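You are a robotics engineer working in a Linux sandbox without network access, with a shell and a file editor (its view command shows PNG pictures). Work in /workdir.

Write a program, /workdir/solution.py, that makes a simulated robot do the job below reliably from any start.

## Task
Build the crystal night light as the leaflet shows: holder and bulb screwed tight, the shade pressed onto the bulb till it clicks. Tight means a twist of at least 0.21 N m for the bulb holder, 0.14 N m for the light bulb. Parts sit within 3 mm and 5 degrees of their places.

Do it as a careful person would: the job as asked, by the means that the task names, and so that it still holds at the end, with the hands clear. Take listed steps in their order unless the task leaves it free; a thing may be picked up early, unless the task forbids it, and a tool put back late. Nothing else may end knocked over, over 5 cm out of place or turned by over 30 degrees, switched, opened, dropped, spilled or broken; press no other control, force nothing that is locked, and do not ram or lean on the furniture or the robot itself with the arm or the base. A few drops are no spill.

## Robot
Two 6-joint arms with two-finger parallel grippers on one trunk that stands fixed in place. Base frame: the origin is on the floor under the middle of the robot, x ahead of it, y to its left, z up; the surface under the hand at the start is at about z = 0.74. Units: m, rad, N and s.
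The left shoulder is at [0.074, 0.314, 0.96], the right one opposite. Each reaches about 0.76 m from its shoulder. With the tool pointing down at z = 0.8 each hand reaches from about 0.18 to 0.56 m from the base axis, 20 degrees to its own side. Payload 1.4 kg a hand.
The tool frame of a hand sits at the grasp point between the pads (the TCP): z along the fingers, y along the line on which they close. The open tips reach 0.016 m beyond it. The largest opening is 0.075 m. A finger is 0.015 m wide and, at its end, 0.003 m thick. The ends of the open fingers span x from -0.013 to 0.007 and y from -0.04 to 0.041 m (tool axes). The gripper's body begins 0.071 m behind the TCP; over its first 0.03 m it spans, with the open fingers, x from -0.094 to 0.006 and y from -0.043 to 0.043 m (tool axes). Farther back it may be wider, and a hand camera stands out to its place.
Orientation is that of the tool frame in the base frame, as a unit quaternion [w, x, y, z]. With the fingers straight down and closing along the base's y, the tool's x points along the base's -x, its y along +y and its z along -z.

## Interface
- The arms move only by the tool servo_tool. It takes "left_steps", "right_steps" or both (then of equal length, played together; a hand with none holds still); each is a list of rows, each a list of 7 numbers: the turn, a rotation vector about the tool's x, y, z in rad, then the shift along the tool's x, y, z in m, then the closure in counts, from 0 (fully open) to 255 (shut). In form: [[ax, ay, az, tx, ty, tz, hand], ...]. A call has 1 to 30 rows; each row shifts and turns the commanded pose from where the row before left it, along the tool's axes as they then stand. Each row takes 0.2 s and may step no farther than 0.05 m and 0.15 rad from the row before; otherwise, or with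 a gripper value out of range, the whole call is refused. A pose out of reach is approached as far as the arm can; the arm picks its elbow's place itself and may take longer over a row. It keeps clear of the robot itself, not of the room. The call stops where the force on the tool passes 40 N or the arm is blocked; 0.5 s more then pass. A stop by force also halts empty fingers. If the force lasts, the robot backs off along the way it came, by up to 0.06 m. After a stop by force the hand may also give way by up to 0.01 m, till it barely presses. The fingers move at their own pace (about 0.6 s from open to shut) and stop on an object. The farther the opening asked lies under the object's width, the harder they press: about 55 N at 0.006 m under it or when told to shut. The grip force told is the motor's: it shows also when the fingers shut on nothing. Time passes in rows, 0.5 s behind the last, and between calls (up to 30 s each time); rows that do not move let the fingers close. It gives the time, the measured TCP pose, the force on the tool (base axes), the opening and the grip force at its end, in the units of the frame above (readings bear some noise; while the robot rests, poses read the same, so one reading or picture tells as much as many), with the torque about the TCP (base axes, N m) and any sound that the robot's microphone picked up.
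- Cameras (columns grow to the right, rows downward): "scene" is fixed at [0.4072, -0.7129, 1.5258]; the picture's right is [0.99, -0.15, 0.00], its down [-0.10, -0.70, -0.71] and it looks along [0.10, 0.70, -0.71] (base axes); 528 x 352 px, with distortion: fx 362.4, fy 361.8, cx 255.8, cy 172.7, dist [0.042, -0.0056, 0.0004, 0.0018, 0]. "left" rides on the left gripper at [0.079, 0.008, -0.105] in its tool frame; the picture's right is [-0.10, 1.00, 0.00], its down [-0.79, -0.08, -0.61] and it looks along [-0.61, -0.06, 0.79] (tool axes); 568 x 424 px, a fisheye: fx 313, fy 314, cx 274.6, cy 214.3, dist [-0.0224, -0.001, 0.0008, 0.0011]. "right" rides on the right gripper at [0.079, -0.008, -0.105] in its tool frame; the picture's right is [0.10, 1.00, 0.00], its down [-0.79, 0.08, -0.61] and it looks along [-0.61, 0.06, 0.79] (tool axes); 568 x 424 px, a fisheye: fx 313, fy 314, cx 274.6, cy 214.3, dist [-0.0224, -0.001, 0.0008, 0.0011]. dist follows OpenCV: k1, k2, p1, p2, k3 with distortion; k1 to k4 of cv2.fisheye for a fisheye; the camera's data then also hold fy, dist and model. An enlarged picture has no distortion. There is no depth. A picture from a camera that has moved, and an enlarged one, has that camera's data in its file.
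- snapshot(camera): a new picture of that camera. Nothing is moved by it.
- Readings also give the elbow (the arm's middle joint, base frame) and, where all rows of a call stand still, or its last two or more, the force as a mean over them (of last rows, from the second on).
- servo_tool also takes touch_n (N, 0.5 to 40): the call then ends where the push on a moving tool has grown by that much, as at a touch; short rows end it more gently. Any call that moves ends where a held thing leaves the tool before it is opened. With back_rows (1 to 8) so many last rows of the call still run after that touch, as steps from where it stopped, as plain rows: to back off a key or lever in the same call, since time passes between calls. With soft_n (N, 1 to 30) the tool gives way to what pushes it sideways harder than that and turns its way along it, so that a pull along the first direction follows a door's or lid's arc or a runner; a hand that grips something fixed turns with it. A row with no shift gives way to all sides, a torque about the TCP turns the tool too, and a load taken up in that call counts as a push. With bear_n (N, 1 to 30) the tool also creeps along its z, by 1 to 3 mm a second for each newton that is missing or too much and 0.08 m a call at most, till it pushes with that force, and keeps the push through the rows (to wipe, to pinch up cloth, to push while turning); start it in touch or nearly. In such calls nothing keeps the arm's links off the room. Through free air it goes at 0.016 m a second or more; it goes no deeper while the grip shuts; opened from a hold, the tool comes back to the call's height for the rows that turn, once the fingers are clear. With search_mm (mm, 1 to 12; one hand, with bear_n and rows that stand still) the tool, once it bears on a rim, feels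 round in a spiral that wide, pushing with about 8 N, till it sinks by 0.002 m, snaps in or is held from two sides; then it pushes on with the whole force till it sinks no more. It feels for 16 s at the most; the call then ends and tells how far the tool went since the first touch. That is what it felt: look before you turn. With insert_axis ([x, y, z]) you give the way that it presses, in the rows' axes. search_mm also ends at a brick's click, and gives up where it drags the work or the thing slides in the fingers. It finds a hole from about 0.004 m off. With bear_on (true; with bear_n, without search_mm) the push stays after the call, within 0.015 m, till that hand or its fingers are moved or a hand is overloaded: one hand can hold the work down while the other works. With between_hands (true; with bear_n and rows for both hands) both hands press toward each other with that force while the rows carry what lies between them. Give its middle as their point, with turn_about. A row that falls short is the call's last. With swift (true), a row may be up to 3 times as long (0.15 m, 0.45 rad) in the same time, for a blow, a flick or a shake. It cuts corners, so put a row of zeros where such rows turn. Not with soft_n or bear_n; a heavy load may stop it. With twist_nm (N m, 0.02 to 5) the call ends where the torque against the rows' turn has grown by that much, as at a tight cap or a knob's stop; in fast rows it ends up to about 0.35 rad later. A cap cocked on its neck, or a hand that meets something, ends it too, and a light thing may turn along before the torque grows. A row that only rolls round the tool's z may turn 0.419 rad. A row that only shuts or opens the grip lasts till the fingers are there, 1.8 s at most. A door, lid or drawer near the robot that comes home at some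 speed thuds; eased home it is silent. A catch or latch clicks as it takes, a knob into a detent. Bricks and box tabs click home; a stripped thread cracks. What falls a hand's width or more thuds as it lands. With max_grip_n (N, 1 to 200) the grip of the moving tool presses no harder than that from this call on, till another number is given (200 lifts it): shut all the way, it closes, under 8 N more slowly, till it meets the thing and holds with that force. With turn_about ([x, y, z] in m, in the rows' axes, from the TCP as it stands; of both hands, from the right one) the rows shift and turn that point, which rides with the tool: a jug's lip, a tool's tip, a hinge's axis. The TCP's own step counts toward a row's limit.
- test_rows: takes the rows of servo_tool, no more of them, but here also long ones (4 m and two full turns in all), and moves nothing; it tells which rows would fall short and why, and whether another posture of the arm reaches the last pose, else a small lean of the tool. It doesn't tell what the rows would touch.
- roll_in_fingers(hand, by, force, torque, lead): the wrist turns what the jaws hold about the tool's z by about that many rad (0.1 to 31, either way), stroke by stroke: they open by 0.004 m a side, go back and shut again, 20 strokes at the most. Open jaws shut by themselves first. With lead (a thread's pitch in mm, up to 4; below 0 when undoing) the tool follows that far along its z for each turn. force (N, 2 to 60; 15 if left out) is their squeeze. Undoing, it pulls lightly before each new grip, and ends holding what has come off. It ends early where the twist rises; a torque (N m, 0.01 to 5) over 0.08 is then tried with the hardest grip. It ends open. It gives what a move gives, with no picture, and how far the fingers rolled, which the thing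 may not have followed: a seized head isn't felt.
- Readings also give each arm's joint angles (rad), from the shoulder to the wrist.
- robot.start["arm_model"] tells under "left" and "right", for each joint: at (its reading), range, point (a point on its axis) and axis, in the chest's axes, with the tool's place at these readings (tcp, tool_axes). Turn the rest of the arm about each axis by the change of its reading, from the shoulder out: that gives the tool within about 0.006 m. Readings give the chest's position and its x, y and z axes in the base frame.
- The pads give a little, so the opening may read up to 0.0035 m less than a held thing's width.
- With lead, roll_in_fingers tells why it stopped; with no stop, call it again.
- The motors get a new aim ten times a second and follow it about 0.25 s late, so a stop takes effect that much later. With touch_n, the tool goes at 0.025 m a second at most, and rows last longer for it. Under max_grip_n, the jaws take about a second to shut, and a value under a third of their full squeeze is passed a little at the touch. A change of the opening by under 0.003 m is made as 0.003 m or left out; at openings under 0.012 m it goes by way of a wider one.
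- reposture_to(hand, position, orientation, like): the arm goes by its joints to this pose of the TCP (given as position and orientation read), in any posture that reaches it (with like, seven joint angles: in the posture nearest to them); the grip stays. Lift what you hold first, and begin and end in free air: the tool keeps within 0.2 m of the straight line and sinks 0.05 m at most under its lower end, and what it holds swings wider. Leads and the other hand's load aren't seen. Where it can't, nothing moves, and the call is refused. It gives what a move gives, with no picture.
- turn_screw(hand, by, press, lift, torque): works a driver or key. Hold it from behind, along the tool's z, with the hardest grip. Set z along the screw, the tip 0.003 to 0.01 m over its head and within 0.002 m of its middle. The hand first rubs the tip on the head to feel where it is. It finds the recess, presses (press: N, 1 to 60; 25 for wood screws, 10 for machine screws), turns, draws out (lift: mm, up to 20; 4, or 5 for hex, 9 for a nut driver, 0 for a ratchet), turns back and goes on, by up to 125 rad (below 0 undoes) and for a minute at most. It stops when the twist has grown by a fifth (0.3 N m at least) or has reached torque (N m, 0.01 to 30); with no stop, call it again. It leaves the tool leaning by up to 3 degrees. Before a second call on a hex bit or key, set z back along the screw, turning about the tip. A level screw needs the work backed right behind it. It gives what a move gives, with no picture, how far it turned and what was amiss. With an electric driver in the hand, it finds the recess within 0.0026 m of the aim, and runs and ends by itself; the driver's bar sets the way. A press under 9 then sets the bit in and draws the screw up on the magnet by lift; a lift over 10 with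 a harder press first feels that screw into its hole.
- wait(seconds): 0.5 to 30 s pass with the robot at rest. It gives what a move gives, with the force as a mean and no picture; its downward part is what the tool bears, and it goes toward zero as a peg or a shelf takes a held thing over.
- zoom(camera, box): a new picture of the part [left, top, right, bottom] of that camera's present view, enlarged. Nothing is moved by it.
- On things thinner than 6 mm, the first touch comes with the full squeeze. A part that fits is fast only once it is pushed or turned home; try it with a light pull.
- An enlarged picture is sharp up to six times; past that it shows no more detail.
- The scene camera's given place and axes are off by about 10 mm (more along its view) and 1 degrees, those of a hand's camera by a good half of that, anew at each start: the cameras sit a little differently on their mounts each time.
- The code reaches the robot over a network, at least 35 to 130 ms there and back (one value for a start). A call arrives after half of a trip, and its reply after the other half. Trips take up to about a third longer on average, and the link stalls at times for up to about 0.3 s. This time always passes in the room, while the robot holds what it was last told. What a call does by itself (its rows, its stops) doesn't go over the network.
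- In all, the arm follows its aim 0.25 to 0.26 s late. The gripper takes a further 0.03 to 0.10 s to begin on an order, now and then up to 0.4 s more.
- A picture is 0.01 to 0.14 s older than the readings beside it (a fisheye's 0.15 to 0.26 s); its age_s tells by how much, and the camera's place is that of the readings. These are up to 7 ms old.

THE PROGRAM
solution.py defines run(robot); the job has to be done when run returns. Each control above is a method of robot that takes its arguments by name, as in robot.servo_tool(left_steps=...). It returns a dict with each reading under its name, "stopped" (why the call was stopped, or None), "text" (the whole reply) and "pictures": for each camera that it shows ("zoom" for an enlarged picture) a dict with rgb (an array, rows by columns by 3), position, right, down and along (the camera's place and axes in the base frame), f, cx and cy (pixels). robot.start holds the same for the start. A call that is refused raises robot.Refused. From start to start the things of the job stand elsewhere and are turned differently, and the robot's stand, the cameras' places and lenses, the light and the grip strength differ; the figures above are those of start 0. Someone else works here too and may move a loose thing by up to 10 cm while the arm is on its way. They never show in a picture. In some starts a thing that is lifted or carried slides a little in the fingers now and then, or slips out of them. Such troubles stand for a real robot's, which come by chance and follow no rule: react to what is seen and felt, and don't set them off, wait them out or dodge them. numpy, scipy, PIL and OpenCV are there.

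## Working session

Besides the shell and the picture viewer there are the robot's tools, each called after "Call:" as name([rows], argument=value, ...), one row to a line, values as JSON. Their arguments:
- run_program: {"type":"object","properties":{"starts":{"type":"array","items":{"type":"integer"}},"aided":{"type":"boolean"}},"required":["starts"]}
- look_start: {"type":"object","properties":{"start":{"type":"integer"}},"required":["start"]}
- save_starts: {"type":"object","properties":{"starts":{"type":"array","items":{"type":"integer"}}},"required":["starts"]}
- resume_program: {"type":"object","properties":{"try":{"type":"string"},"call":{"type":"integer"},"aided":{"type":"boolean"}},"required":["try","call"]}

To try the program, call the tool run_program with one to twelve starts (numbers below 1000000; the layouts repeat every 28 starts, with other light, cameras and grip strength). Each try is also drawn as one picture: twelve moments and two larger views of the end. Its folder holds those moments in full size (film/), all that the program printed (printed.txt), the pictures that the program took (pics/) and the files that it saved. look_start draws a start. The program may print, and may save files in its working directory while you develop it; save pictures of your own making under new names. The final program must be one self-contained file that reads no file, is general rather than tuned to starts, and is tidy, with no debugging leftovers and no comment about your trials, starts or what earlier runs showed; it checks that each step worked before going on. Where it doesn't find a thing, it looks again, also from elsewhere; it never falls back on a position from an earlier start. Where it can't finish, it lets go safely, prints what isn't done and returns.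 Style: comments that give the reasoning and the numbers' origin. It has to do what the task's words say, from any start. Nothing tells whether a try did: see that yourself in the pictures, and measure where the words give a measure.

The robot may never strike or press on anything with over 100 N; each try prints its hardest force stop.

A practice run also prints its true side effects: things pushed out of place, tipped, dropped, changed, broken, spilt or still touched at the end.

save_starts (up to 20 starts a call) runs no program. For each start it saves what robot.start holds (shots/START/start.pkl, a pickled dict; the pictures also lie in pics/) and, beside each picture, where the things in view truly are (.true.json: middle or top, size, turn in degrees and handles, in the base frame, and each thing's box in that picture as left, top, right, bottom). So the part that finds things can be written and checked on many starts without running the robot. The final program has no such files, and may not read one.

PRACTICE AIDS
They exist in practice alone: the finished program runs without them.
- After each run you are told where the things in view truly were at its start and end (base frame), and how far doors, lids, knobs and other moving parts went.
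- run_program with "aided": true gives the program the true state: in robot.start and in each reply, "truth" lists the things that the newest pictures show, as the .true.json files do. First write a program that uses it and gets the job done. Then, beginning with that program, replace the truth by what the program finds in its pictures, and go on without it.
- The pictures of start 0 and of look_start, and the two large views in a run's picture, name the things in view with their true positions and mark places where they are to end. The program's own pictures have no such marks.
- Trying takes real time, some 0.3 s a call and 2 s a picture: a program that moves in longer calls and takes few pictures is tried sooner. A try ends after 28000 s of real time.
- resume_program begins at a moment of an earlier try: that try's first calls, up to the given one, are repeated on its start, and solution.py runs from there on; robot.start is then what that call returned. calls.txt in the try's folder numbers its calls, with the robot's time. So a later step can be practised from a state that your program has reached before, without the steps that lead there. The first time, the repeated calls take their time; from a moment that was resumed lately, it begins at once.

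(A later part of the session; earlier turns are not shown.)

```bash
cd /workdir && cat src/j_screw.py src/l_job.py && cat t68.py && cat src/x2.py
```

```text
# ----------------------------------------------------------------------------------------------
# Screwing in the holder and the bulb
# ----------------------------------------------------------------------------------------------
class Thread:
    """A part that screws on: what it goes onto, how far over its final place it stands when only
    set on (m), its pitch (m), the gap as the camera reads it (m) at which it may be about to come
    home, and the grip (N) and the twist (N m) that tighten it."""

    def __init__(self, onto, travel, pitch, near, force, twist):
        self.onto, self.travel, self.pitch, self.near, self.force, self.twist = onto, travel, pitch, near, force, twist


# The twists are the task's 0.21 and 0.14 N m with a margin for the joints' friction, which may
# make up 0.15 N m of the reading.  The pads pass on about 0.4 times the grip times the width.
THREADS = {HOLDER: Thread(SLEEVE, 0.006, 0.0015, 0.0002, 60, 0.42), BULB: Thread(HOLDER, 0.008, 0.003, 0.0026, 30, 0.32)}
DISH_RIM = -0.0046  # its height over the dish's middle


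class Screwer(Builder):
    def __init__(self, robot):
        super().__init__(robot)
        self.steadying = False

    def steady(self):
        """The left hand takes hold of the dish's rim, since the whole lamp spins at 0.13 N m."""
        arm, dish, seat, options = self.left, self.room.things[DISH], np.array([-0.003, 0, 0.008]), []
        for lean, aside in product((80, 84), range(-55, -14, 5)):
            hold = hold_at(dish, lean * DEG, DISH_RIM, seat)
            yaw = arm.heading(dish.centre) + aside * DEG
            p, rot = upright(hold, dish.centre, yaw)
            back = -unit(flat(rot[:, 2]))
            q = arm.cal.joints(p + np.outer([0, 0.03, 0.055], back), rot)
            if joint_room(q).min() > 0.05:
                # The flatter it lies and the farther round to the left, the more room the right hand has to turn.
                cost = (100 * over_by(0.025, arm.clearance(q, WIDEST, self.lamp).min()) + 3 * over_by(0.25, joint_room(q).min())
                        + 3 * over_by(0.5, q[:, 4].min()) + (aside + 55) / 60 + (84 - lean) / 5)
                options.append((cost, hold, yaw, back))
        if not options:
            raise Trouble("the left hand can't reach the dish")
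        _, hold, yaw, back = min(options, key=lambda option: option[0])
        arm.closure = closure_for(WIDEST)
        arm.travel(arm.reach(*upright(hold, dish.centre + 0.055 * back, yaw)), rest=2)
        self.steadying = True
        for away, doubt in ((0.03, 0.014), (0.012, 0.004)):
            self.measure(arm, dish, doubt, 0.4)
            arm.line(*upright(hold, dish.centre + away * back, yaw), 0.012)
            arm.settle(*upright(hold, dish.centre + away * back, yaw), seat, 0.0015, 0.003, 0.04, 4)
        arm.line(*upright(hold, dish.centre, yaw), 0.008)
        self.say("steady", arm.settle(*upright(hold, dish.centre, yaw), seat, 0.0012, 0.002, 0.04, 4), (yaw - arm.heading(dish.centre)) / DEG)
        arm.grip(0, 25)
        self.say("steadied", arm.opening)
        self.truth(DISH, FOOT)
        if abs(arm.opening - 2 * DISH.radius + 0.001) > 0.004:
            raise Trouble("the dish is not squarely between the fingers")

    def release_lamp(self):
        if self.steadying:
            arm, self.steadying = self.left, False
            arm.relax()
            arm.grip(WIDEST)
            arm.back_off(-0.05 * unit(flat(arm.pose()[1][:, 2])), 0.015)

    def sweep(self, hold, centre):
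        """The headings between which the right hand can turn a part there, from the left to the right."""
        arm, shape = self.right, hold.thing.shape
        yaws = arm.heading(centre) + np.arange(-65, 66, 5) * DEG
        p, rot = (np.array(a) for a in zip(*[upright(hold, centre, yaw) for yaw in yaws]))
        q = arm.cal.joints(p, rot)
        # With its fifth joint nearly straight the wrist has to whip round, and the hand strays.
        ok = (joint_room(q) > 0.07) & (np.abs(q[:, 4] - np.pi / 2) < 1.1)
        ok[ok] = arm.clearance(q[ok], GRIPS[shape].width + 0.018, self.lamp + [shape], load=False) > 0.003
        runs = np.split(np.arange(len(yaws)), np.flatnonzero(~ok))
        run = max((r[ok[r]] for r in runs), key=len)
        return (yaws[run[-1]], yaws[run[0]]) if len(run) else (0, 0)

    def first_turn(self, hold):
        """The cost of setting a part on its thread in that hold, and the headings for its first turn."""
        shape = hold.thing.shape
        place = np.r_[self.room.things[FOOT].centre[:2], TABLE + HEIGHTS[shape] + THREADS[shape].travel]
        (first, last), (high, low) = (self.sweep(hold, place + h * UP) for h in (0, 0.024))
        first = min(first, high, self.right.heading(place) + 35 * DEG)
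        last = max(last, first - 70 * DEG)
        if first - last < 30 * DEG or first < low or not 15 * DEG < lean_of(hold.axis) < 108 * DEG:
            return np.inf, 0, 0
        return 2 * (70 * DEG - first + last) + 0.7 * abs(lean_of(hold.axis) - 55 * DEG), first, last

    def set_on(self):
        """Sets the part in the right hand onto its thread and gives it a first turn."""
        arm, hold = self.right, self.right.held
        shape = hold.thing.shape
        thread, below = THREADS[shape], self.room.things[THREADS[shape].onto]
        rise = HEIGHTS[shape] + thread.travel - HEIGHTS[thread.onto]
        cost, first, last = self.first_turn(hold)
        self.say("set_on", lean_of(hold.axis) / DEG, first / DEG, last / DEG)
        if not np.isfinite(cost):
            raise Trouble("the %s sits badly in the fingers" % shape.name)

        def over(height, yaw=first):
            return upright(hold, below.centre + (rise + height) * UP, yaw)

        # The thread begins 7 mm below the rim; a part that stands on the rim holds the hand back.
        arm.travel(arm.reach(*over(0.024)), rest=2)
        for height, doubt, level in ((0.012, 0.014, 0.0015), (0.009, 0.003, 0.0008)):
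            self.check_hold(arm, 0.004)
            self.measure(arm, below, doubt, 0.4)
            if doubt > 0.01:
                arm.line(*over(0.021), 0.012)
            self.say("  step", arm.poise(*over(0.007), hold.end(), height, level))
        miss = arm.sink(*over(-0.001), hold.end())
        self.say("  on", miss * 1000)
        self.truth(shape, FOOT)
        if norm(miss[:2]) > 0.009 or miss[2] > 0.0055 or self.check_hold(arm, 0.003) > 0.004:
            arm.back_off(0.022 * UP, 0.012)
            raise Trouble("the %s has not gone onto its thread" % shape.name)
        try:
            arm.line(*over(-0.003, last), 0.03, hold.centre, swing_step=0.1)
            self.say("  turned", (arm.pose()[0] - over(0, last)[0]) * 1000)
        finally:
            hold.thing.score = 0
            if arm.held:
                self.let_go(arm)
                arm.back_off(0.03 * UP)
        self.truth(shape, FOOT)
        if not self.seen_on_lamp(arm, shape, thread.travel):
            raise Lost(shape)

    def screw(self, thing):
        """Turns a part that sits on its thread, stroke by stroke, till it is home and tight."""
        arm, shape, grip, thread = self.right, thing.shape, GRIPS[thing.shape], THREADS[thing.shape]
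        below, options = self.room.things[thread.onto], []
        for lean in np.arange(25, 66, 5) * DEG:
            hold = hold_at(thing, lean, grip.place, np.array([0, 0, 0.007]))
            first, last = self.sweep(hold, thing.centre)
            above = arm.cal.joints(*upright(hold, thing.centre + 0.035 * UP, (first + last) / 2))
            if first - last > 35 * DEG and joint_room(above) > 0.05:
                options.append((first - last - 0.5 * lean, first, last, hold))
        if not options:
            raise Trouble("the right hand can't reach the %s" % shape.name)
        _, first, last, hold = max(options, key=lambda option: option[0])
        middle, opening = (first + last) / 2, closure_for(grip.width + 0.018)
        self.say("screw", lean_of(hold.axis) / DEG, (first - last) / DEG)

        def swing_to(yaw, height=0.0, rest=1):
            arm.closure = opening
            arm.line(*upright(hold, thing.centre + height * UP, yaw), 0.04, hold.centre, pause=1, rest=rest)

        def stroke(start, end, force, pace, twist):
            """Swings back with open fingers, grips and turns; gives how far it came, if the twist stopped it."""
            swing_to(start)
            arm.closure = 255  # shut in the same call, so that the twist counts from the empty hand's
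            sink = thread.pitch * (start - end) / (2 * np.pi) + 0.001
            through = arm.line(*upright(hold, thing.centre - sink * UP, end), 0.04, hold.centre, swing_step=pace,
                               pause=1, rest=0, max_grip_n=force, may_stop=True, twist_nm=twist)
            rot = arm.pose()[1]
            turned = start - np.arctan2(-rot[1, 0], -rot[0, 0])
            self.say("  stroke", through, twist, turned / DEG, (arm.pose()[0] + rot @ hold.centre - thing.centre) * 1000, arm.opening, arm.reply["right_torque"][2], rotvec(arm.cal.tool(arm.command)[1] @ rot.T)[2], arm.reply["left_torque"][2], arm.reply.get("heard"))
            self.truth(shape, FOOT)
            if arm.opening < grip.width - 0.006:
                raise Lost(FOOT)
            return turned if "torque" in (arm.reply["stopped"] or "") else None

        def gap():
            """Looks at the part and the one below it; gives how far it still has to go down."""
            swing_to(middle, rest=2)
            self.measure(arm, below, 0.005, 0.3)
            self.measure(arm, thing, 0.005, 0.45)
            self.say("  gap", (thing.centre[2] - below.centre[2] - HEIGHTS[shape] + HEIGHTS[thread.onto]) * 1000)
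            return thing.centre[2] - below.centre[2] - HEIGHTS[shape] + HEIGHTS[thread.onto]

        arm.closure = opening
        arm.travel(arm.reach(*upright(hold, thing.centre + 0.03 * UP, middle)), rest=2)
        self.measure(arm, thing, 0.025, 0.45)  # the two arms' calibrations differ by up to 2 cm
        try:
            # Quick strokes with a light grip run it down.  They can't stop short, so they end before it is home.
            advance, left, idle = thread.pitch * (first - last) / (2 * np.pi), gap() - thread.near, 0
            while left > 0.5 * advance and idle < 2:
                strokes = min(int(left / advance + 0.5), 5)
                stopped = any(stroke(first, last, grip.force, 0.14, 0.22) is not None for _ in range(strokes))
                before, left = left, gap() - thread.near
                idle += stopped or before - left < 0.5 * strokes * advance
            if left > 0.002:
                raise Trouble("the %s doesn't go down its thread" % shape.name)
            # Slow, hard strokes tighten it.  Once it is tight, a stroke only winds up the soft wrist,
            # by less than 20 degrees; two such in a row rule out a stop by the joints' friction.
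            firm, reach = 0, min(0.45, (first - last) / 2)
            for _ in range(24):
                turned = stroke(middle + reach, middle - reach, thread.force, 0.04, thread.twist)
                firm = firm + 1 if turned is not None and turned < 20 * DEG else 0
                if firm == 2:
                    return
            raise Trouble("the %s doesn't get tight" % shape.name)
        finally:
            arm.relax()
            arm.grip(grip.width + 0.018)
            arm.back_off(0.03 * UP, 0.015)

    def screw_in(self, shape):
        """Puts the holder or the bulb on and screws it tight."""
        if not self.knows(FOOT):
            self.locate(FOOT)
        if shape not in self.lamp and (self.knows(shape) or not self.seen_on_lamp(self.right, shape, THREADS[shape].travel)):
            self.left.park()
            self.fetch(self.right, shape, lambda hold: self.first_turn(hold)[0])
            self.left.park()
            self.set_on()
        self.right.park()
        self.steady()
        self.screw(self.room.things[shape])
        self.release_lamp()


# ----------------------------------------------------------------------------------------------
# The whole job
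# ----------------------------------------------------------------------------------------------
class Job(Shader):
    def recover(self, trouble):
        """After a step has gone wrong: a lost thing's place is given up, and the hands back off, empty ones opened."""
        if isinstance(trouble, Lost) and trouble.shape in self.room.things:
            self.room.things[trouble.shape].score = 0
        self.release_lamp()
        for arm in (self.left, self.right):
            if arm.clearance(arm.q) < 0.015:
                arm.relax()
                if not arm.held:
                    arm.grip(min(WIDEST, arm.opening + 0.02))
                arm.back_off(0.04 * UP if arm.held else 0.01 * UP - 0.025 * arm.pose()[1][:, 2], 0.012)

    def attempt(self, step, *arguments):
        """Runs a step till it has worked; gives None, or what went wrong in the end."""
        trouble = None
        for n in range(7):
            try:
                if trouble:
                    last, trouble = trouble, None
                    self.recover(last)
                    if n == 4 or n % 2 == 0 and not isinstance(last, Lost):  # it may be the hold that is at fault
                        self.empty_hands()
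                step(*arguments)
                return None
            except (Trouble, self.robot.Refused) as error:
                self.say("TROUBLE", error)
                trouble = error
        return trouble

    def empty_hands(self):
        for arm in (self.left, self.right):
            if arm.held:
                self.set_aside(arm)

    def clear_hands(self):
        self.recover(None)
        self.empty_hands()
        for arm in (self.left, self.right):
            arm.park()

    def build(self):
        steps = [("find the parts", self.map_table)]
        steps += [("put the %s on the rod" % shape.name, self.stack, shape) for shape in STACK]
        steps += [("screw the %s tight" % shape.name, self.screw_in, shape) for shape in THREADS]
        steps += [("press the shade on", self.fit_shade)]
        for n, (_, *step) in enumerate(steps):
            self.checkpoint(n)
            trouble = self.attempt(*step)
            if trouble:
                print("Stopped, because %s. Not done: %s." % (trouble, "; ".join(name for name, *_ in steps[n:])))
                break
        trouble = self.attempt(self.clear_hands)
        if trouble:
            print("The hands are not clear, because %s." % trouble)


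from dev import *
import re
R=[]
for run in sorted(glob.glob('runs/04[12]_*')):
    if not os.path.isdir(run): continue
    L=open(run+'/log.txt').read().split('\n');E=None;o=[];first=None
    for i,l in enumerate(L):
        m=re.match(r'\d+ #(\d+) pshade ([\d.]+)/\S+ shade \[(.*?)\] \[(.*?)\]',l)
        if m and 'TRUTH' in L[i+1]:
            E=E or {e[0]:e for e in load(run[5:])}
            T=[np.array(x.split(),float) for x in re.findall(r'\[(.*?)\]',L[i+1])];t=T[1]-T[0]-[0,0,26]
            if t[2]<5: continue
            e,c=E[int(m[1])],E[int(m[1])-1];s=unit(flat(e[4][0][1]-e[3]['eye']));B=np.array([s,cross(UP,s)])
            f=refine(mkview(c),Fit(CANDLE,*c[4][0][1:3]),.002,.1,.0006);first=first or f
            row=[]
            for ce,ax in ((c[4][0][1],UP),(f.centre,f.axis),(first.centre,first.axis)):
                v=swing(ax,UP)@(e[4][0][1]-ce)*1000-[0,0,64];row+=list(B@(v-t))
            R.append([t[2]]+row);o.append('z%.0f:%+.1f,%+.1f ax%+.1f,%+.1f'%(t[2],*row[4:],*(B@f.axis/DEG)))
    if o: print(run[5:8],run[-3:],*o[:3])
R=np.array(R)
for lo,hi in ((50,90),(20,50),(5,20)):
    r=R[(R[:,0]>lo)&(R[:,0]<hi),1:];print(lo,r.mean(0),r.std(0))
# ---- development harness ----
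import pickle,time,traceback,io
np.set_printoptions(precision=1,suppress=True,linewidth=200)
F=open('log.txt','w');DATA=open('data.pkl','wb');MOVES=[];COUNT=[0,0]
SH={s.name:s for s in LOOKS}
def fmt(w): return '%.4g'%w if isinstance(w,(float,np.floating)) else str(w)
class Counted:
    def __init__(s,r): s.r=r;s.start=r.start;s.Refused=r.Refused;s.last=r.start;s.seen={};s.drop=None
    def __getattr__(s,k):
        f=getattr(s.r,k)
        def g(**a):
            COUNT[0]+=1
            if k=='servo_tool' and s.drop is not None:
                key=[x for x in a if x.endswith('_steps')][0];side=key[:-6];rows=a[key]
                if s.drop<len(rows):
                    n,s.drop=s.drop,None;w=closure_for(s.last[side+'_gripper_width']+.007)
                    r=f(**{key:rows[:n]+[x[:6]+[w] for x in (rows[n:]+[[0.0]*7]*2)[:2]]});print('  FORCED DROP at',r[side+'_position'],file=F,flush=True)
                    r=f(**{key:[[0.0]*6+[255]]});r=s.r.reposture_to(hand=side,position=list(r[side+'_position']),orientation=list(r[side+'_orientation']),like=list(r[side+'_joint angles']))
                    r['stopped']='the held thing left the tool';s.last=r;return r
                s.drop-=len(rows)
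            r=f(**a)
            if 'time' in r: s.last=r
            if r.get('truth'): s.seen=r['truth']
            return r
        return g
class P(pickle.Pickler):
    def persistent_id(s,o): return o.name if isinstance(o,Shape) else 'robot' if isinstance(o,Counted) else 'big' if isinstance(o,np.ndarray) and o.size>50000 else None
class Dev(Job):
    first=0
    def say(s,*w): print('%.0f'%s.robot.last['time'],*map(fmt,w),file=F,flush=True)
    def truth(s,*shapes):
        T=[t for t in s.robot.seen if SH.get(t['name']) in shapes]
        if T: s.say('   TRUTH',*['%s %s t%d y%d;'%(t['name'][-6:],np.round(np.array(t['centre'])*1000).astype(int),t['tilt'],t['yaw']) for t in T])
    def show(s,v,fits,*w,quiet=False):
        n=COUNT[1];COUNT[1]+=1;quiet or s.say('#%d'%n,*[f.shape.name[-6:]+' %.2f/%.2f'%(f.score,f.shown) for f in fits[:3]],*w)
        im=np.clip(v.rgb,0,255).astype(np.uint8).copy()
        pickle.dump((n,w[0] if w else '',cv2.imencode('.jpg',im,[1,97])[1],dict(f=v.f,c=v.c,k=v.k,eye=v.eye,axes=v.axes,q=v.q,tool=v.tool,opening=v.opening,screens=[(t.shape.name,t.centre,t.axis) for t in v.screens]),[(f.shape.name,f.centre,f.axis,f.score) for f in fits]),DATA);DATA.flush()
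        for f,col in zip(fits,[(255,0,0),(0,255,0),(0,255,255),(255,0,255)]*9):
            for p in v.lines(f.shape,f.centre,f.axis,7/v.scale(f.centre))[3]:
                if np.abs(p).max()<5000: cv2.circle(im,tuple(int(x) for x in np.round(p*16)),14,col,-1,cv2.LINE_AA,4)
        cv2.putText(im,'%d %s %s'%(n,w[0] if w else '',' '.join('%.2f'%f.score for f in fits[:3])),(5,24),0,.8,(255,255,0),2,cv2.LINE_AA)
        cv2.imwrite('d%03d.jpg'%n,im[...,::-1],[1,80])
    def peek(s,arm,tag,c=None,r=.06): s.show(arm.snapshot() if c is None else arm.zoom(c,r),[],tag)
    def checkpoint(s,n):
        s.say('##### STEP',n,'call',COUNT[0],'cpu %.0f'%time.process_time())
        try:
            with open('state%s.pkl'%n,'wb') as f: P(f).dump({k:v for k,v in s.__dict__.items()})
        except Exception as e: s.say('PICKLE',e)
    def attempt(s,step,*a):
        s.skip=getattr(s,'skip',0)-1
        return None if s.skip>=0 else super().attempt(step,*a)
    def restore(s,path,skip=0):
        robot=s.robot
        class U(pickle.Unpickler):
            def persistent_load(u,k): return robot if k=='robot' else SH.get(k)
            def find_class(u,m,k): return globals()[k] if k in globals() and 'numpy' not in m else super().find_class(m,k)
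        s.__dict__.update(U(open('/workdir/runs/'+path+'.pkl','rb')).load());s.skip=skip;r=robot.start
        for a in (s.left,s.right):
            k=a.side+'_';q=a.q;a.read(robot.reposture_to(hand=a.side,position=list(r[k+'position']),orientation=list(r[k+'orientation']),like=list(r[k+'joint angles'])));a.command=np.delete(r[k+'joint angles'],2);s.say('resync',(a.q-q)*1000)
_send=Arm.send
def send(s,commands,rest=1,**o):
    q0,c0=s.q,s.command
    try: ok=False;ok=_send(s,commands,rest,**o)
    finally:
        MOVES.append(dict(side=s.side,t=s.reply['time'],q0=q0,c0=c0,q=s.q,c=s.command,n=len(commands),rest=rest,ok=ok,held=s.held is not None,F=s.reply[s.side+'_contact_force'],T=s.reply[s.side+'_torque']))
        if not ok and 'twist' not in str(s.reply['stopped']): print('  STOP',s.reply['stopped'] or [k+':'+str(v)[:200] for k,v in s.reply.items() if 'reach' in k],file=F,flush=True)
        if s.reply.get('heard'): print('  HEARD',s.reply['heard'],file=F,flush=True)
    return ok
Arm.send=send
import sys as _sys,types as _types
def _register():
    _m=_types.ModuleType('devsol');_sys.modules['devsol']=_m
    for _k,_v in list(globals().items()):
        if isinstance(_v,type) and _v.__module__==__name__: _v.__module__='devsol';setattr(_m,_k,_v)
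def run(robot):
    _register()
    if 'left' not in robot.start.get('pictures',{}): robot.start['pictures']={k:robot.snapshot(camera=k)['pictures'][k] for k in ('left','right')}
    j=Dev(Counted(robot))
    try: experiment(j)
    except Exception: print(traceback.format_exc()[-1800:],file=F,flush=True);print('CRASH')
    j.say('END',[s.name[-6:] for s in j.lamp],'cpu %.0f'%time.process_time())
    pickle.dump(MOVES,open('moves.pkl','wb'))
```

```bash
cd /workdir && cat src/i_build.py && cat t41.py
```

```text
# ----------------------------------------------------------------------------------------------
# Placing the foot and stacking the parts on its rod
# ----------------------------------------------------------------------------------------------
def pivot_needed(hold, depth):
    """How far the hand has to lean over so that a rod that deep through the part misses the gripper."""
    for by in np.arange(0, 60, 1) * DEG:
        rod = hold.centre + np.linspace(0, depth, 30)[:, None] * pivoted(hold, by).axis
        if np.min(np.linalg.norm(rod[:, None] - BODY[:, :3], axis=2) - BODY[:, 3]) > 0.015:
            return by
    return by


class Builder(Hands):
    def __init__(self, robot):
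        super().__init__(robot)
        self.missed = []  # headings from which the next part has not gone on

    def leeway(self, spots):
        """The room that the foot would have at those places: to the boards and the table's edge, and to the parts."""
        edges = [b.outside(spots) for b in self.room.boards] + [spots[..., 0] - self.room.front]
        parts = [np.linalg.norm(flat(spots - t.centre), axis=-1) - (s.radius if s is SHADE else s.reach)
                 for s, t in self.room.things.items() if s not in self.lamp]
        return np.min(edges, 0) - FOOT.radius, np.min(parts + [1 + 0 * edges[0]], 0) - FOOT.radius

    def site_cost(self, spots):
        """How badly a place suits the lamp, about 1 for each centimetre.

        From the arms' kinematics: the shade can be pressed with 25 N up to 0.42 m from a first joint,
        the right hand turns far enough up to 0.5 m, and the left gets over the rod up to 0.55 m.
        """
        left, right = self.left.span(spots), self.right.span(spots)
        edges, parts = self.leeway(spots)
        return (100 * (over_by(np.minimum(left, right), 0.42) + over_by(right, 0.5) + over_by(left, 0.55)
                       + over_by(0.34, np.minimum(left, right)) + over_by(0.3, spots[..., 0]) + over_by(0.015, edges))
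                + 40 * (over_by(right, 0.42) + over_by(left, 0.5) + over_by(0.04, parts)) + 300 * over_by(0.0, edges))

    def plan_drag(self, site):
        """An arm, a hold on the rod and a heading with which the foot can be drawn to that site."""
        foot, plans = self.room.things[FOOT], []
        top = HEIGHTS[self.lamp[-1]] + self.lamp[-1].top if self.lamp[1:] else 0
        stops = np.linspace(foot.centre, site, 6)
        # Held higher than 0.1 m, the foot would tip before it slides.
        for arm, height, lean, aside in product((self.right, self.left), (0.07, 0.085, 0.1), (64, 70), range(-60, 61, 15)):
            hold, yaw = hold_at(foot, lean * DEG, height, SEATS[0]), arm.heading(stops[3]) + aside * DEG
            p, rot = upright(hold, stops, yaw)
            q = arm.cal.joints(np.r_[[p[0] - 0.05 * unit(flat(rot[:, 2])) + 0.02 * UP], p, [p[-1] - 0.04 * unit(flat(rot[:, 2]))]], rot)
            if height > top + 0.02 and joint_room(q).min() > 0.12:
                gap = arm.clearance(q, 0.05, self.lamp).min()
                if gap > 0.01:
                    cost = 30 * height + 150 * over_by(0.025, gap) + 3 * over_by(0.4, joint_room(q).min()) + abs(aside) / 100
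                    plans.append((cost, arm, hold, yaw))
        return min(plans, key=lambda plan: plan[0])[1:] if plans else None

    def plan_site(self):
        """A better site that the foot can be drawn to in a straight line, and how; None if there is none."""
        here = self.room.things[FOOT].centre
        x, y = np.meshgrid(np.arange(0.26, 0.52, 0.01), np.arange(-0.24, 0.24, 0.01))
        sites = np.c_[x.ravel(), y.ravel(), [here[2]] * x.size]
        edges, parts = self.leeway(np.linspace(here, sites, 16))
        clear = (edges.min(0) >= min(0.006, edges[0, 0] - 0.001)) & (parts.min(0) >= min(0.012, parts[0, 0] - 0.001))
        cost = np.where(clear, self.site_cost(sites) + 4 * np.linalg.norm(sites - here, axis=1), np.inf)
        for n in np.argsort(cost)[:40:3]:
            if cost[n] < self.site_cost(here) - 1.5:
                plan = self.plan_drag(sites[n])
                if plan:
                    return (sites[n],) + plan
        return None

    def view_lamp(self, arm):
        """Finds the foot anew from near."""
        foot = self.room.things[FOOT]
        if next(self.close_looks(arm, foot, FROM_ABOVE[3:]), None):
            self.measure(arm, foot, 0.02, 0.45)

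    def place_foot(self):
        """Draws the foot by its rod to where both arms can work on the lamp, unless it stands there."""
        for _ in range(3):
            if not self.knows(FOOT):
                self.locate(FOOT)
            plan = self.plan_site()
            if not plan:
                return
            site, arm, hold, yaw = plan
            foot, height = hold.thing, (SEATS[0] - hold.centre) @ hold.axis
            self.say("=== drag", arm.side, foot.centre * 1000, site * 1000, height, lean_of(hold.axis) / DEG, self.site_cost(foot.centre), self.site_cost(site))
            arm.other.park()
            self.view_lamp(arm)
            p, rot = upright(hold, foot.centre, yaw)
            back = -unit(flat(rot[:, 2]))
            arm.closure = closure_for(0.05)
            arm.travel(arm.reach(p + 0.05 * back + 0.02 * UP, rot), rest=2)
            view = self.close_up(arm, SHAFT, foot.centre + (height + 0.01) * UP, 0.015)
            fit = self.match(view, SHAFT, foot.centre + (height + 0.01) * UP, [UP], 0.012, 0.02)
            self.show(view, [fit], "shaft", (fit.centre - foot.centre) * 1000)
            if fit.score < 0.6:
                raise Lost(FOOT)
            arm.line(*upright(hold, foot.centre, yaw), 0.015)
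            arm.grip(0, 40)
            self.say("  rod gripped", arm.opening)
            if abs(arm.opening - 0.009) > 0.0035:
                raise Lost(FOOT)
            # The soft arm trails by a centimetre or two under the foot's friction, so it aims that far ahead.
            ahead = np.zeros(3)
            for stop in list(np.linspace(foot.centre, site, 2 + int(norm(site - foot.centre) / 0.04))[1:]) + [site]:
                arm.line(*upright(hold, stop + ahead, yaw), 0.01)
                p, rot = arm.pose()
                self.shift_lamp(p + rot @ SEATS[0])
                ahead += np.clip(0.8 * flat(stop - foot.centre), -0.015, 0.015)
                self.say("  dragged", (p + rot @ SEATS[0] - stop - height * UP) * 1000, ahead * 1000)
                self.truth(FOOT)
            arm.relax()
            arm.grip(0.05)
            arm.back_off(0.04 * back + 0.01 * UP)
            self.view_lamp(arm)
            self.truth(FOOT)

    def way_down(self, hold):
        """The cost of taking a part down the rod in that hold, the best heading for it, and how far
        over its seat it must be let go so that the hand stays clear of what lies around."""
        arm, shape, foot = self.left, hold.thing.shape, self.room.things[FOOT].centre
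        if abs(lean_of(hold.axis) - np.mean(GRIPS[shape].leans)) > np.ptp(GRIPS[shape].leans) / 2 + 0.1:
            return np.inf, 0, 0
        late = pivoted(hold, pivot_needed(hold, ROD_TOP - HEIGHTS[shape]))
        gaps, best = np.array([0.002, 0.012, 0.022, 0.035, 0.06]), (np.inf, 0, 0)
        for yaw in arm.heading(foot) + np.arange(-70, 71, 10) * DEG:
            top = arm.cal.joints(*upright(hold, foot + (ROD_TOP + 0.025 - shape.bottom) * UP, yaw))
            p, rot = upright(late, foot + HEIGHTS[shape] * UP, yaw)
            p = p + gaps[:, None] * UP
            q = arm.cal.joints(np.array([p, p - (shape.radius + 0.022) * unit(flat(rot[:, 2])) + 0.012 * UP]), rot)
            room = min(joint_room(top), joint_room(q).min())
            if room > 0.06:
                clear = arm.clearance(q, GRIPS[shape].opening, self.lamp + [shape], load=False).min(0)
                cost = np.where(clear > 0.005, 40 * gaps + 50 * over_by(0.02, clear), np.inf)
                cost += 4 * over_by(0.35, room) + 0.5 * abs(yaw - arm.heading(foot)) + abs(lean_of(hold.axis) - 42 * DEG)
                cost += sum(abs(yaw - failed) < 25 * DEG for failed in self.missed)  # from elsewhere the rod may show better
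                best = min(best, (cost.min(), yaw, gaps[cost.argmin()]))
        return best

    def thread(self):
        """Slips the part in the left hand over the rod and guides it down to its seat."""
        arm, hold = self.left, self.left.held
        shape = hold.thing.shape
        cost, yaw, gap = self.way_down(hold)
        self.say("way", cost, (yaw - arm.heading(self.room.things[FOOT].centre)) / DEG, gap)
        if not np.isfinite(cost):
            raise Trouble("the %s sits badly in the fingers" % shape.name)
        tip = np.r_[self.room.things[FOOT].centre[:2], self.rod_tip[2]]
        self.missed.append(yaw)

        def over(height):
            """The pose that holds the part's lower end at that height over the rod's tip."""
            return upright(hold, tip + (height - shape.bottom) * UP, yaw)

        arm.travel(arm.reach(*over(0.025)), rest=2)
        for height, doubt, level in ((0.012, 0.014, 0.0015), (0.009, 0.003, 0.0008)):
            self.check_hold(arm, min(doubt, 0.005))
            tip = self.find_rod(arm, tip, doubt)
            if doubt > 0.01:
                arm.line(*over(0.014), 0.012)
            n = arm.nudges
            self.say("  step", height, arm.poise(*over(0), hold.end(), height, level), arm.nudges - n, (arm.pose()[0] + arm.pose()[1] @ hold.end() - tip) * 1000)
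        miss = arm.sink(*over(-0.011), hold.end())
        self.say("  down", miss * 1000)
        self.truth(shape, FOOT)
        # A part that has missed the tip slides off it, holds the hand back or gives way in the fingers.
        if norm(miss[:2]) > 0.005 or over_by(miss[2], 0) + self.check_hold(arm, 0.003) > 0.006:
            arm.back_off(0.035 * UP, 0.012)
            raise Trouble("the %s has not gone onto the rod" % shape.name)
        self.rod_tip, self.missed = tip, []
        seat = HEIGHTS[shape] + gap - ROD_TOP + shape.bottom
        try:
            by = pivot_needed(hold, ROD_TOP - HEIGHTS[shape])
            if by:
                # With a light grip the hand can lean over, while the rod keeps the part upright.
                height = max(seat, shape.bottom - 0.05)
                arm.line(*over(height), 0.008)
                arm.grip(0, 6)
                hold.axis = pivoted(hold, by).axis
                arm.line(*over(height), 0.02, hold.centre, swing_step=0.05)
                self.say("  pivot", by / DEG, (arm.pose()[0] - over(height)[0]) * 1000, arm.opening)
            arm.line(*over(seat), 0.012)
            self.say("  seat", (arm.pose()[0] - over(seat)[0]) * 1000, arm.opening)
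        finally:
            arm.held = None
            hold.thing.centre, hold.thing.axis, hold.thing.score = tip + (HEIGHTS[shape] - ROD_TOP) * UP, UP, 0
            arm.grip(GRIPS[shape].opening)
            arm.back_off(0.012 * UP - (shape.radius + 0.022) * unit(flat(arm.pose()[1][:, 2])))
        self.truth(shape, FOOT)
        if not self.seen_on_lamp(arm, shape):
            raise Lost(shape)

    def seen_on_lamp(self, arm, shape, raised=0.0):
        """Tells whether a part that was last at the lamp sits on it, about raised (m) over its final
        height.  If so, it counts as part of the lamp from now on."""
        foot, thing = self.room.things[FOOT].centre, self.room.things.get(shape)
        if not thing or norm(flat(thing.centre - foot)) > 0.03:
            return False
        place = np.r_[foot[:2], TABLE + HEIGHTS[shape] + raised]
        for _ in chain([None] * bool(arm.sees(place)), self.close_looks(arm, Thing(shape, place, UP), FROM_THE_SIDE)):
            view = self.close_up(arm, shape, place, 0.012)
            fit = self.match(view, shape, place, [UP], 0.012, 0.03)
            self.show(view, [fit], "on lamp", (fit.centre - place) * 1000)
            # So far over the table the calibration leaves heights unsure by up to a centimetre.
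            if fit.score > 0.55 and fit.shown > 0.35 and abs(fit.centre[2] - place[2]) < 0.011 and norm(flat(fit.centre - place)) < 0.014:
                self.room.things[shape] = Thing(shape, fit.centre, UP)
                self.lamp.append(shape)
                self.shift_lamp(fit.centre)
                return True
        return False

    def stack(self, shape):
        """Puts the next part on the rod."""
        if not self.knows(FOOT):
            self.locate(FOOT)
        if self.knows(shape) or not self.seen_on_lamp(self.left, shape):
            if not self.left.held:
                self.place_foot()
            self.fetch(self.left, shape, lambda hold: self.way_down(hold)[0])
            self.right.park()
            self.thread()


# dry run with ideal kinematics and stubbed vision: catches programming errors
import t40,dev,sys,traceback
from t40 import *
class Sim(FakeRobot):
    class Refused(Exception): pass
    def __init__(s,j,start): s.j=j;s.start=start;s.q={a.side:a.q.copy() for a in (j.left,j.right)};s.w={'left':.075,'right':.075};s.t=0;s.n=0;s.strokes=0;s.cl={'left':0,'right':0};s.c=dict(s.q)
    def servo_tool(s,left_steps=None,right_steps=None,**o):
        side='left' if left_steps else 'right';rows=left_steps or right_steps;p,R,_=forward(s.c[side],side);stopped=None;r={};s.n+=1
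        assert 1<=len(rows)<=30
        for row in rows:
            if norm(np.array(row[:3]))>.15 or norm(np.array(row[3:6]))>.05: raise s.Refused('row too long %s'%row)
            if row[6]==255 and s.cl[side]!=255 or (row[6]==255 and 'max_grip_n' in o and s.w[side]==0):
                p0=forward(s.q[side],side)[0];d,sh=min(((t.distance(p0+R[:,2]*.006),i,k) for i,(k,t) in enumerate(s.j.room.things.items())))[::2]
                s.w[side]=0 if d>.004 else .067 if s.j.steadying and side=='left' else .009 if sh is FOOT else GRIPS[sh].width-.001
            elif row[6]<255: s.w[side]=.075*(1-row[6]/255)
            s.cl[side]=row[6]
            if 'twist_nm' in o and o['twist_nm']>.25: stopped='torque';break
            p,R=p+R@row[3:6],R@turn(np.array(row[:3]));q=inverse(p,R,side,1.0)
            if joint_room(q)<0: r['out of reach']=1;print('OUT OF REACH',q);break
            s.c[side]=q;s.t+=.2;lag=friction_lag(q);s.q[side]=np.clip(s.q[side],q-lag,q+lag)
        if stopped or r: s.c=dict(s.q)
        s.t+=.6
        for k in s.q: r.update({k+'_joint angles':np.insert(s.q[k],2,0),k+'_gripper_width':s.w[k],k+'_grasp_force':0,k+'_contact_force':np.zeros(3),k+'_torque':np.zeros(3)})
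        if sys._getframe(2).f_code.co_name=='press': r['heard']='snap'
        return dict(r,stopped=stopped,time=s.t)
class V: pass
def zoom(a,c,r):
    u=a.aim(c);half=np.clip(r*a.lens.scale(c),48,200)
    if np.any(np.abs(u-a.lens.size/2)>a.lens.size/2+half/2): raise Trouble("out of the camera's view")
    v=V();v.tool=a.pose();v.eye=a.cal.camera(a.q)[0];return v
Arm.zoom=zoom
dev.bore_scores=lambda v,f,axes:np.abs(axes@f.axis)**20
for n in map(int,sys.argv[1:]):
    j=make(n);j.robot=j.left.robot=j.right.robot=R=Sim(j,j.robot.start)
    for a in (j.left,j.right): a.command=a.q.copy()
    def match(view,shape,centre,axes,doubt,lean=0,j=j):
        t=j.room.things.get(shape);f=sys._getframe(1).f_code.co_name
        if f=='measure' and shape in THREADS and shape in j.lamp: centre=np.r_[centre[:2],max(TABLE+HEIGHTS[shape],centre[2]-.002)]
        if f=='identify': return Fit(shape,centre,t.axis,.9)
        return Fit(shape,centre,axes[len(axes)//2 if len(axes)==9 else 0],.6 if f=='inspect' else .9)
    j.match=match;j.scan=lambda *a:None;j.map_table=lambda:None;j.checkpoint=lambda n:None
    dev.refine=lambda v,f,*a:Fit(f.shape,f.centre,f.axis,.9)
    j.say=lambda *w: print('  ',int(R.t),*[x if not isinstance(x,float) else round(x,2) for x in w]) if str(w[0])[:3] in('TRO','SET','LOC','pre') else None
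    t0=time.time();print('---',n)
    try: j.build()
    except Exception: print(traceback.format_exc()[-1500:])
    print('   end',len(j.lamp),'t',int(R.t),'calls',R.n,'cpu',int(time.time()-t0),flush=True)
```

```bash
cd /workdir && for s in 127 120 115; do echo "== $s"; awk '/STEP 9/{f=1} f' runs/042_start$s/log.txt | grep -v "^[0-9]* #.*\(tip\|hold\)" | cut -c1-170 | tail -n +4 | head -48; done
```

```text
== 127
1030 === grasp small lampshade right  2.099 (45, np.int64(2)) 45
1030    TRUTH pshade [ 491 -367  795] t0 y-121;
1032 #193 pshade 0.83/0.75 measure [11.9 -2.3  0.5] 0.3582
1034 #194 pshade 0.82/0.81 measure [ 1.4 -1.4 -0.3] 0.08552
1035 #195 pshade 0.82/0.94 measure [-0.1 -0.5 -1.1] 0.2803
1045 at grasp 1.376 8 [ 0.3 -0.1 -1.2]
1046 gripped 0.0139 30
1052 #197 candle 0.71/0.95 candle [ 6.6 -3.8 -1.7]
1059 #199 candle 0.66/0.92 candle [ 2.1 -0.  -0.7]
1059 #200 pshade 0.79/1.00 shade [15.  -1.6 68.8] [0.9 0.3]
1059    TRUTH t bulb [394 -57 980] t0 y87; pshade [ 406  -56 1075] t0 y-44;
1063 #202 candle 0.62/0.74 candle [ 0.3 -0.6 -0.1]
1063 #203 pshade 0.74/1.00 shade [-2.6 -1.1 32.5] [0.8 1. ]
1063    TRUTH t bulb [394 -57 980] t0 y87; pshade [ 389  -56 1038] t1 y-44;
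1066 #205 candle 0.65/0.64 candle [ 0.3 -1.1 -0. ]
1066 #206 pshade 0.77/1.00 shade [-1.2  1.1 13.2] [0.4 0.7]
1066    TRUTH t bulb [394 -57 980] t0 y87; pshade [ 391  -54 1019] t1 y-43;
1071   lower 0.008 [ 1.3 -0.3 -1.1]
1071   lower 0.006 [ 1.3 -0.3  0.9]
1076   lower 0.004 [ 0.1 -0.6  1.6]
1077   lower 0.002 [ 0.2 -0.5  1.1]
1081   lower 0 [2.5 1.6 1.3]
1086   lower -0.002 [2.  1.1 1.7]
1090   lower -0.004 [2.5 2.2 2.6]
1090    TRUTH t bulb [394 -56 980] t0 y87; pshade [ 393  -54 1006] t1 y-43;
1093   press 2 True [-0.2 -0.2 -0.2] [-0.6  0.4 -0.1] [-1.5, 0.0, 3.6] 
1095   press 4 True [-0.1 -0.2  0.3] [-0.4  0.2 -0.2] [-3.0, -0.4, 6.3] 
1096   press 6.444 True [ 0.6 -0.6 -0.2] [-0.2  0.2 -0.1] [-1.7, -0.4, 7.0] 
1098   press 8.889 True [ 0.3 -0.9 -0.2] [-0.  -0.1 -0. ] [-0.2, -1.1, 9.6] 
1099   press 11.33 True [ 0.3 -1.2 -1.3] [ 0.2 -0.3  0. ] [-0.9, -1.3, 12.8] 
1101   press 13.78 True [-0.4 -1.  -1.3] [ 0.3 -0.4 -0. ] [-0.7, -2.2, 15.1] 
1102   press 16.22 True [-0.4 -1.3 -1.8] [ 0.4 -0.4  0. ] [0.2, -1.7, 18.8] 
1104   press 18.67 True [-1.  -1.7 -3.5] [ 0.6 -0.6  0. ] [0.3, -2.6, 21.4] 
1105   press 21.11 True [-0.6 -1.9 -7.9] [ 0.8 -0.9  0.1] [-0.8, -1.6, 21.7] 
1107   press 23.56 True [-1.  -1.5 -9.2] [ 0.8 -0.5  0.1] [-0.5, -2.7, 24.9] 
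1108   press 26 True [-0.5 -0.6 -9.3] [0.5 0.  0.1] [-1.8, -2.9, 27.4] 
1108    TRUTH t bulb [394 -56 980] t0 y87; pshade [ 394  -53 1006] t3 y-43;
1114 #207 pshade 0.87/1.00 on lamp [1.4 2.3 2.2]
1114 TROUBLE the shade has not clicked
1119 press again right 0.1047 29
1124 #208 pshade 0.38/0.91 measure [-16.    3.2  -0.7] 2.19
1124 TROUBLE the night light foot is not where it was
1130 LOCATE night light foot
1137 #209 t foot 0.74/0.50 new [392.9 -58.9 736.6] 1.338 -3.44 0.8247 0.48
1137    TRUTH t foot [394 -56 838] t0 y55;
1137 press again right 0.08187 26
1145 #211 pshade 0.67/1.00 measure [-8.5  2.2  0.7] 1.256
1147 #212 pshade 0.86/0.97 measure [2.2 2.2 1.6] 2.21
== 120
902 === grasp small lampshade right  2.283 (50, np.int64(2)) 50
902    TRUTH pshade [ 416 -190  795] t0 y-22;
905 #169 pshade 0.80/0.68 measure [ 3.7  1.2 -1.7] 0.4571
907 #170 pshade 0.80/0.86 measure [ 1.5 -0.1  0.2] 0.3182
908 #171 pshade 0.79/0.95 measure [-0.1  0.2 -0.4] 0.2611
918 at grasp 1.545 8 [ 0.9 -1.3 -0.7]
920 gripped 0.0138 27.9
926 #173 candle 0.74/1.00 candle [ 2.9  3.2 -1.8]
940 #175 candle 0.64/1.00 candle [ 0.2 -0.4 -0.2]
940 #176 pshade 0.78/1.00 shade [ 4.4  1.1 63.1] [-0.3  1.4]
940    TRUTH t bulb [314  63 980] t0 y179; pshade [ 316   66 1069] t2 y-37;
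944 #178 candle 0.66/0.80 candle [ 1.5 -2.7 -0.2]
944 #179 pshade 0.74/1.00 shade [-2.3  1.7 30.3] [-0.   0.7]
944    TRUTH t bulb [314  63 980] t0 y179; pshade [ 311   65 1036] t1 y-37;
950 #181 candle 0.71/0.70 candle [ 0.2 -0.4 -0. ]
950 #182 pshade 0.75/1.00 shade [ 0.3 -0.9 12.7] [-0.5  1.3]
950    TRUTH t bulb [314  63 980] t0 y179; pshade [ 314   62 1018] t2 y-37;
956   lower 0.008 [ 0.2  0.9 -2.6]
956   lower 0.006 [ 0.2  0.9 -0.6]
958   lower 0.004 [ 0.  -0.9  0.4]
963   lower 0.002 [-0.1 -0.2  2. ]
968   lower 0 [1.7 1.1 2. ]
974   lower -0.002 [0.9 1.3 2.5]
978   lower -0.004 [0.5 0.4 3.1]
978    TRUTH t bulb [314  62 980] t0 y178; pshade [ 314   62 1007] t0 y-38;
982   press 2 True [ 0.3 -0.   1.6] [-1.   0.7 -0. ] [-0.2, -1.7, 2.6] 
983   press 4 True [ 0.2 -0.3  1.8] [-0.5  0.5 -0. ] [-0.5, -2.7, 4.5] 
985   press 6.222 True [-0.  -0.2  0.9] [ 0.3  0.1 -0.1] [0.3, -2.2, 6.1] 
986   press 8.444 True [-0.5 -0.5  0.5] [ 0.3 -0.1 -0. ] [-1.0, -2.4, 8.0] 
988   press 10.67 True [-0.7 -0.8  0.3] [ 0.4 -0.1 -0. ] [-0.6, -1.8, 11.7] 
990   press 12.89 True [-0.8 -1.  -0.7] [ 0.6 -0.2 -0. ] [-0.8, -2.0, 12.5] 
991   press 15.11 True [-0.9 -0.9 -0.8] [ 0.6 -0.3 -0. ] [0.0, -0.9, 16.2] 
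  HEARD snap
993   press 17.33 True [-1.  -1.1 -1.7] [ 0.8 -0.4 -0. ] [0.1, -1.2, 18.6] snap
993    TRUTH t bulb [314  62 980] t0 y179; pshade [ 314   62 1006] t1 y-39;
998 #183 pshade 0.85/1.00 on lamp [ 0.8 -0.2  3.7]
1000 #184 candle 0.74/0.56 candle [  4.3 -12.6  -2. ]
1000 #185 candle 0.72/0.61 candle [-0.1  0.2  0. ]
1000 #186 pshade 0.82/1.00 shade [-4.5 12.   2.4] [0.8 0.1]
1000    TRUTH t bulb [314  62 980] t0 y179; pshade [ 314   62 1006] t0 y-39;
1000 TROUBLE the shade is not square on the bulb
1006 press again left 0 23
1015 #187 pshade 0.59/0.85 measure [-5.3 13.2 -0.7] 2.115
1017 #188 pshade 0.82/0.96 measure [ 0.1 -2.3  1.4] 0.5657
1022    TRUTH t bulb [314  62 980] t0 y179; pshade [ 314   62 1006] t0 y-39;
1036 #189 candle 0.78/0.63 candle [  5.7 -12.3  -0.4]
1036 #190 candle 0.69/0.64 candle [ 0.2  0.6 -0.2]
1036 #191 pshade 0.81/1.00 shade [-4.8 13.2  2.7] [0.9 0.1]
== 115
915   margin 0.6682 [0.8, 0.13] 0.3518
915 === grasp small lampshade right  2.46 (45, np.int64(2)) 45
915    TRUTH pshade [ 594 -289  795] t0 y50;
918 #170 pshade 0.77/0.69 measure [ 0.  -2.8  2.5] 0.5217
919 #171 pshade 0.79/0.79 measure [ 0.3 -0.6  0.4] 0.4745
921 #172 pshade 0.81/0.77 measure [-1.1  0.8 -0.8] 0.3246
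928 at grasp 0.9718 6 [ 1.  -0.2 -0.8]
930 gripped 0.0137 30.6
936 #174 candle 0.81/0.99 candle [-3.7  2.7  4.2]
945 #176 candle 0.82/0.98 candle [ 0.   0.1 -0.2]
945 #177 pshade 0.77/1.00 shade [-0.6 -0.2 73.1] [0.7 1.1]
945    TRUTH t bulb [420 -84 980] t0 y157; pshade [ 415  -83 1078] t1 y131;
948 #179 candle 0.77/0.74 candle [ 0.3 -0.8 -0.1]
948 #180 pshade 0.74/1.00 shade [ 0.8  0.8 30.1] [1.3 1.5]
948    TRUTH t bulb [420 -84 980] t0 y157; pshade [ 418  -83 1036] t1 y131;
952 #182 candle 0.76/0.66 candle [ 0.2 -0.6  0.1]
952 #183 pshade 0.77/1.00 shade [-0.3  0.6 12.6] [0.7 1.8]
952    TRUTH t bulb [420 -84 980] t0 y157; pshade [ 417  -83 1018] t2 y131;
955   lower 0.008 [ 0.5 -0.2 -0.7]
960   lower 0.006 [ 1.9  0.4 -3.2]
964   lower 0.004 [0.  0.4 0.1]
965   lower 0.002 [-0.3  0.3  0.6]
970   lower 0 [ 1.  -0.2  1.5]
975   lower -0.002 [0.8 0.7 2.4]
980   lower -0.004 [1.1 0.7 2.6]
980    TRUTH t bulb [419 -84 980] t0 y157; pshade [ 419  -83 1007] t0 y131;
982   press 2 True [0.2 0.  1.3] [-0.2  0.6 -0.1] [-2.5, -1.7, 2.3] 
984   press 4 True [-0.4 -0.3  0.9] [ 0.   0.2 -0.2] [-1.8, -1.2, 5.8] 
985   press 6.222 True [-0.1 -0.1  0.5] [ 0.1 -0.  -0.2] [-2.1, -0.4, 7.9] 
987   press 8.444 True [-0.7 -0.7  0.1] [ 0.3 -0.2 -0.1] [-1.1, -1.2, 10.8] 
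988   press 10.67 True [-0.8 -0.7 -0.7] [ 0.4 -0.3 -0.1] [-1.9, -0.9, 12.4] 
990   press 12.89 True [-0.8 -0.7 -0.7] [ 0.4 -0.3 -0.1] [-0.9, -2.1, 15.6] 
992   press 15.11 True [-1.8 -1.1 -2.2] [ 0.5 -0.7 -0.1] [0.0, -2.5, 18.8] 
  HEARD snap
993   press 17.33 True [-2.6 -1.8 -5.8] [ 0.7 -1.  -0.1] [0.7, -1.4, 20.7] snap
993    TRUTH t bulb [419 -84 980] t0 y157; pshade [ 419  -83 1006] t0 y131;
999 #184 pshade 0.85/0.95 on lamp [1.7 0.2 7. ]
1000 #185 candle 0.78/0.53 candle [-2.6  0.6 -0.3]
1000 #186 candle 0.77/0.52 candle [ 0.4 -0.5  0.1]
1000 #187 pshade 0.78/1.00 shade [ 1.8 -0.8  0.4] [1.  0.1]
1000    TRUTH t bulb [419 -84 980] t0 y157; pshade [ 419  -84 1006] t0 y131;
1014 END ['t foot', 'collar', 'l ball', 's bead', 'l ball', 'p dish', 'sleeve', 'holder', 't bulb', 'pshade'] cpu 76
```

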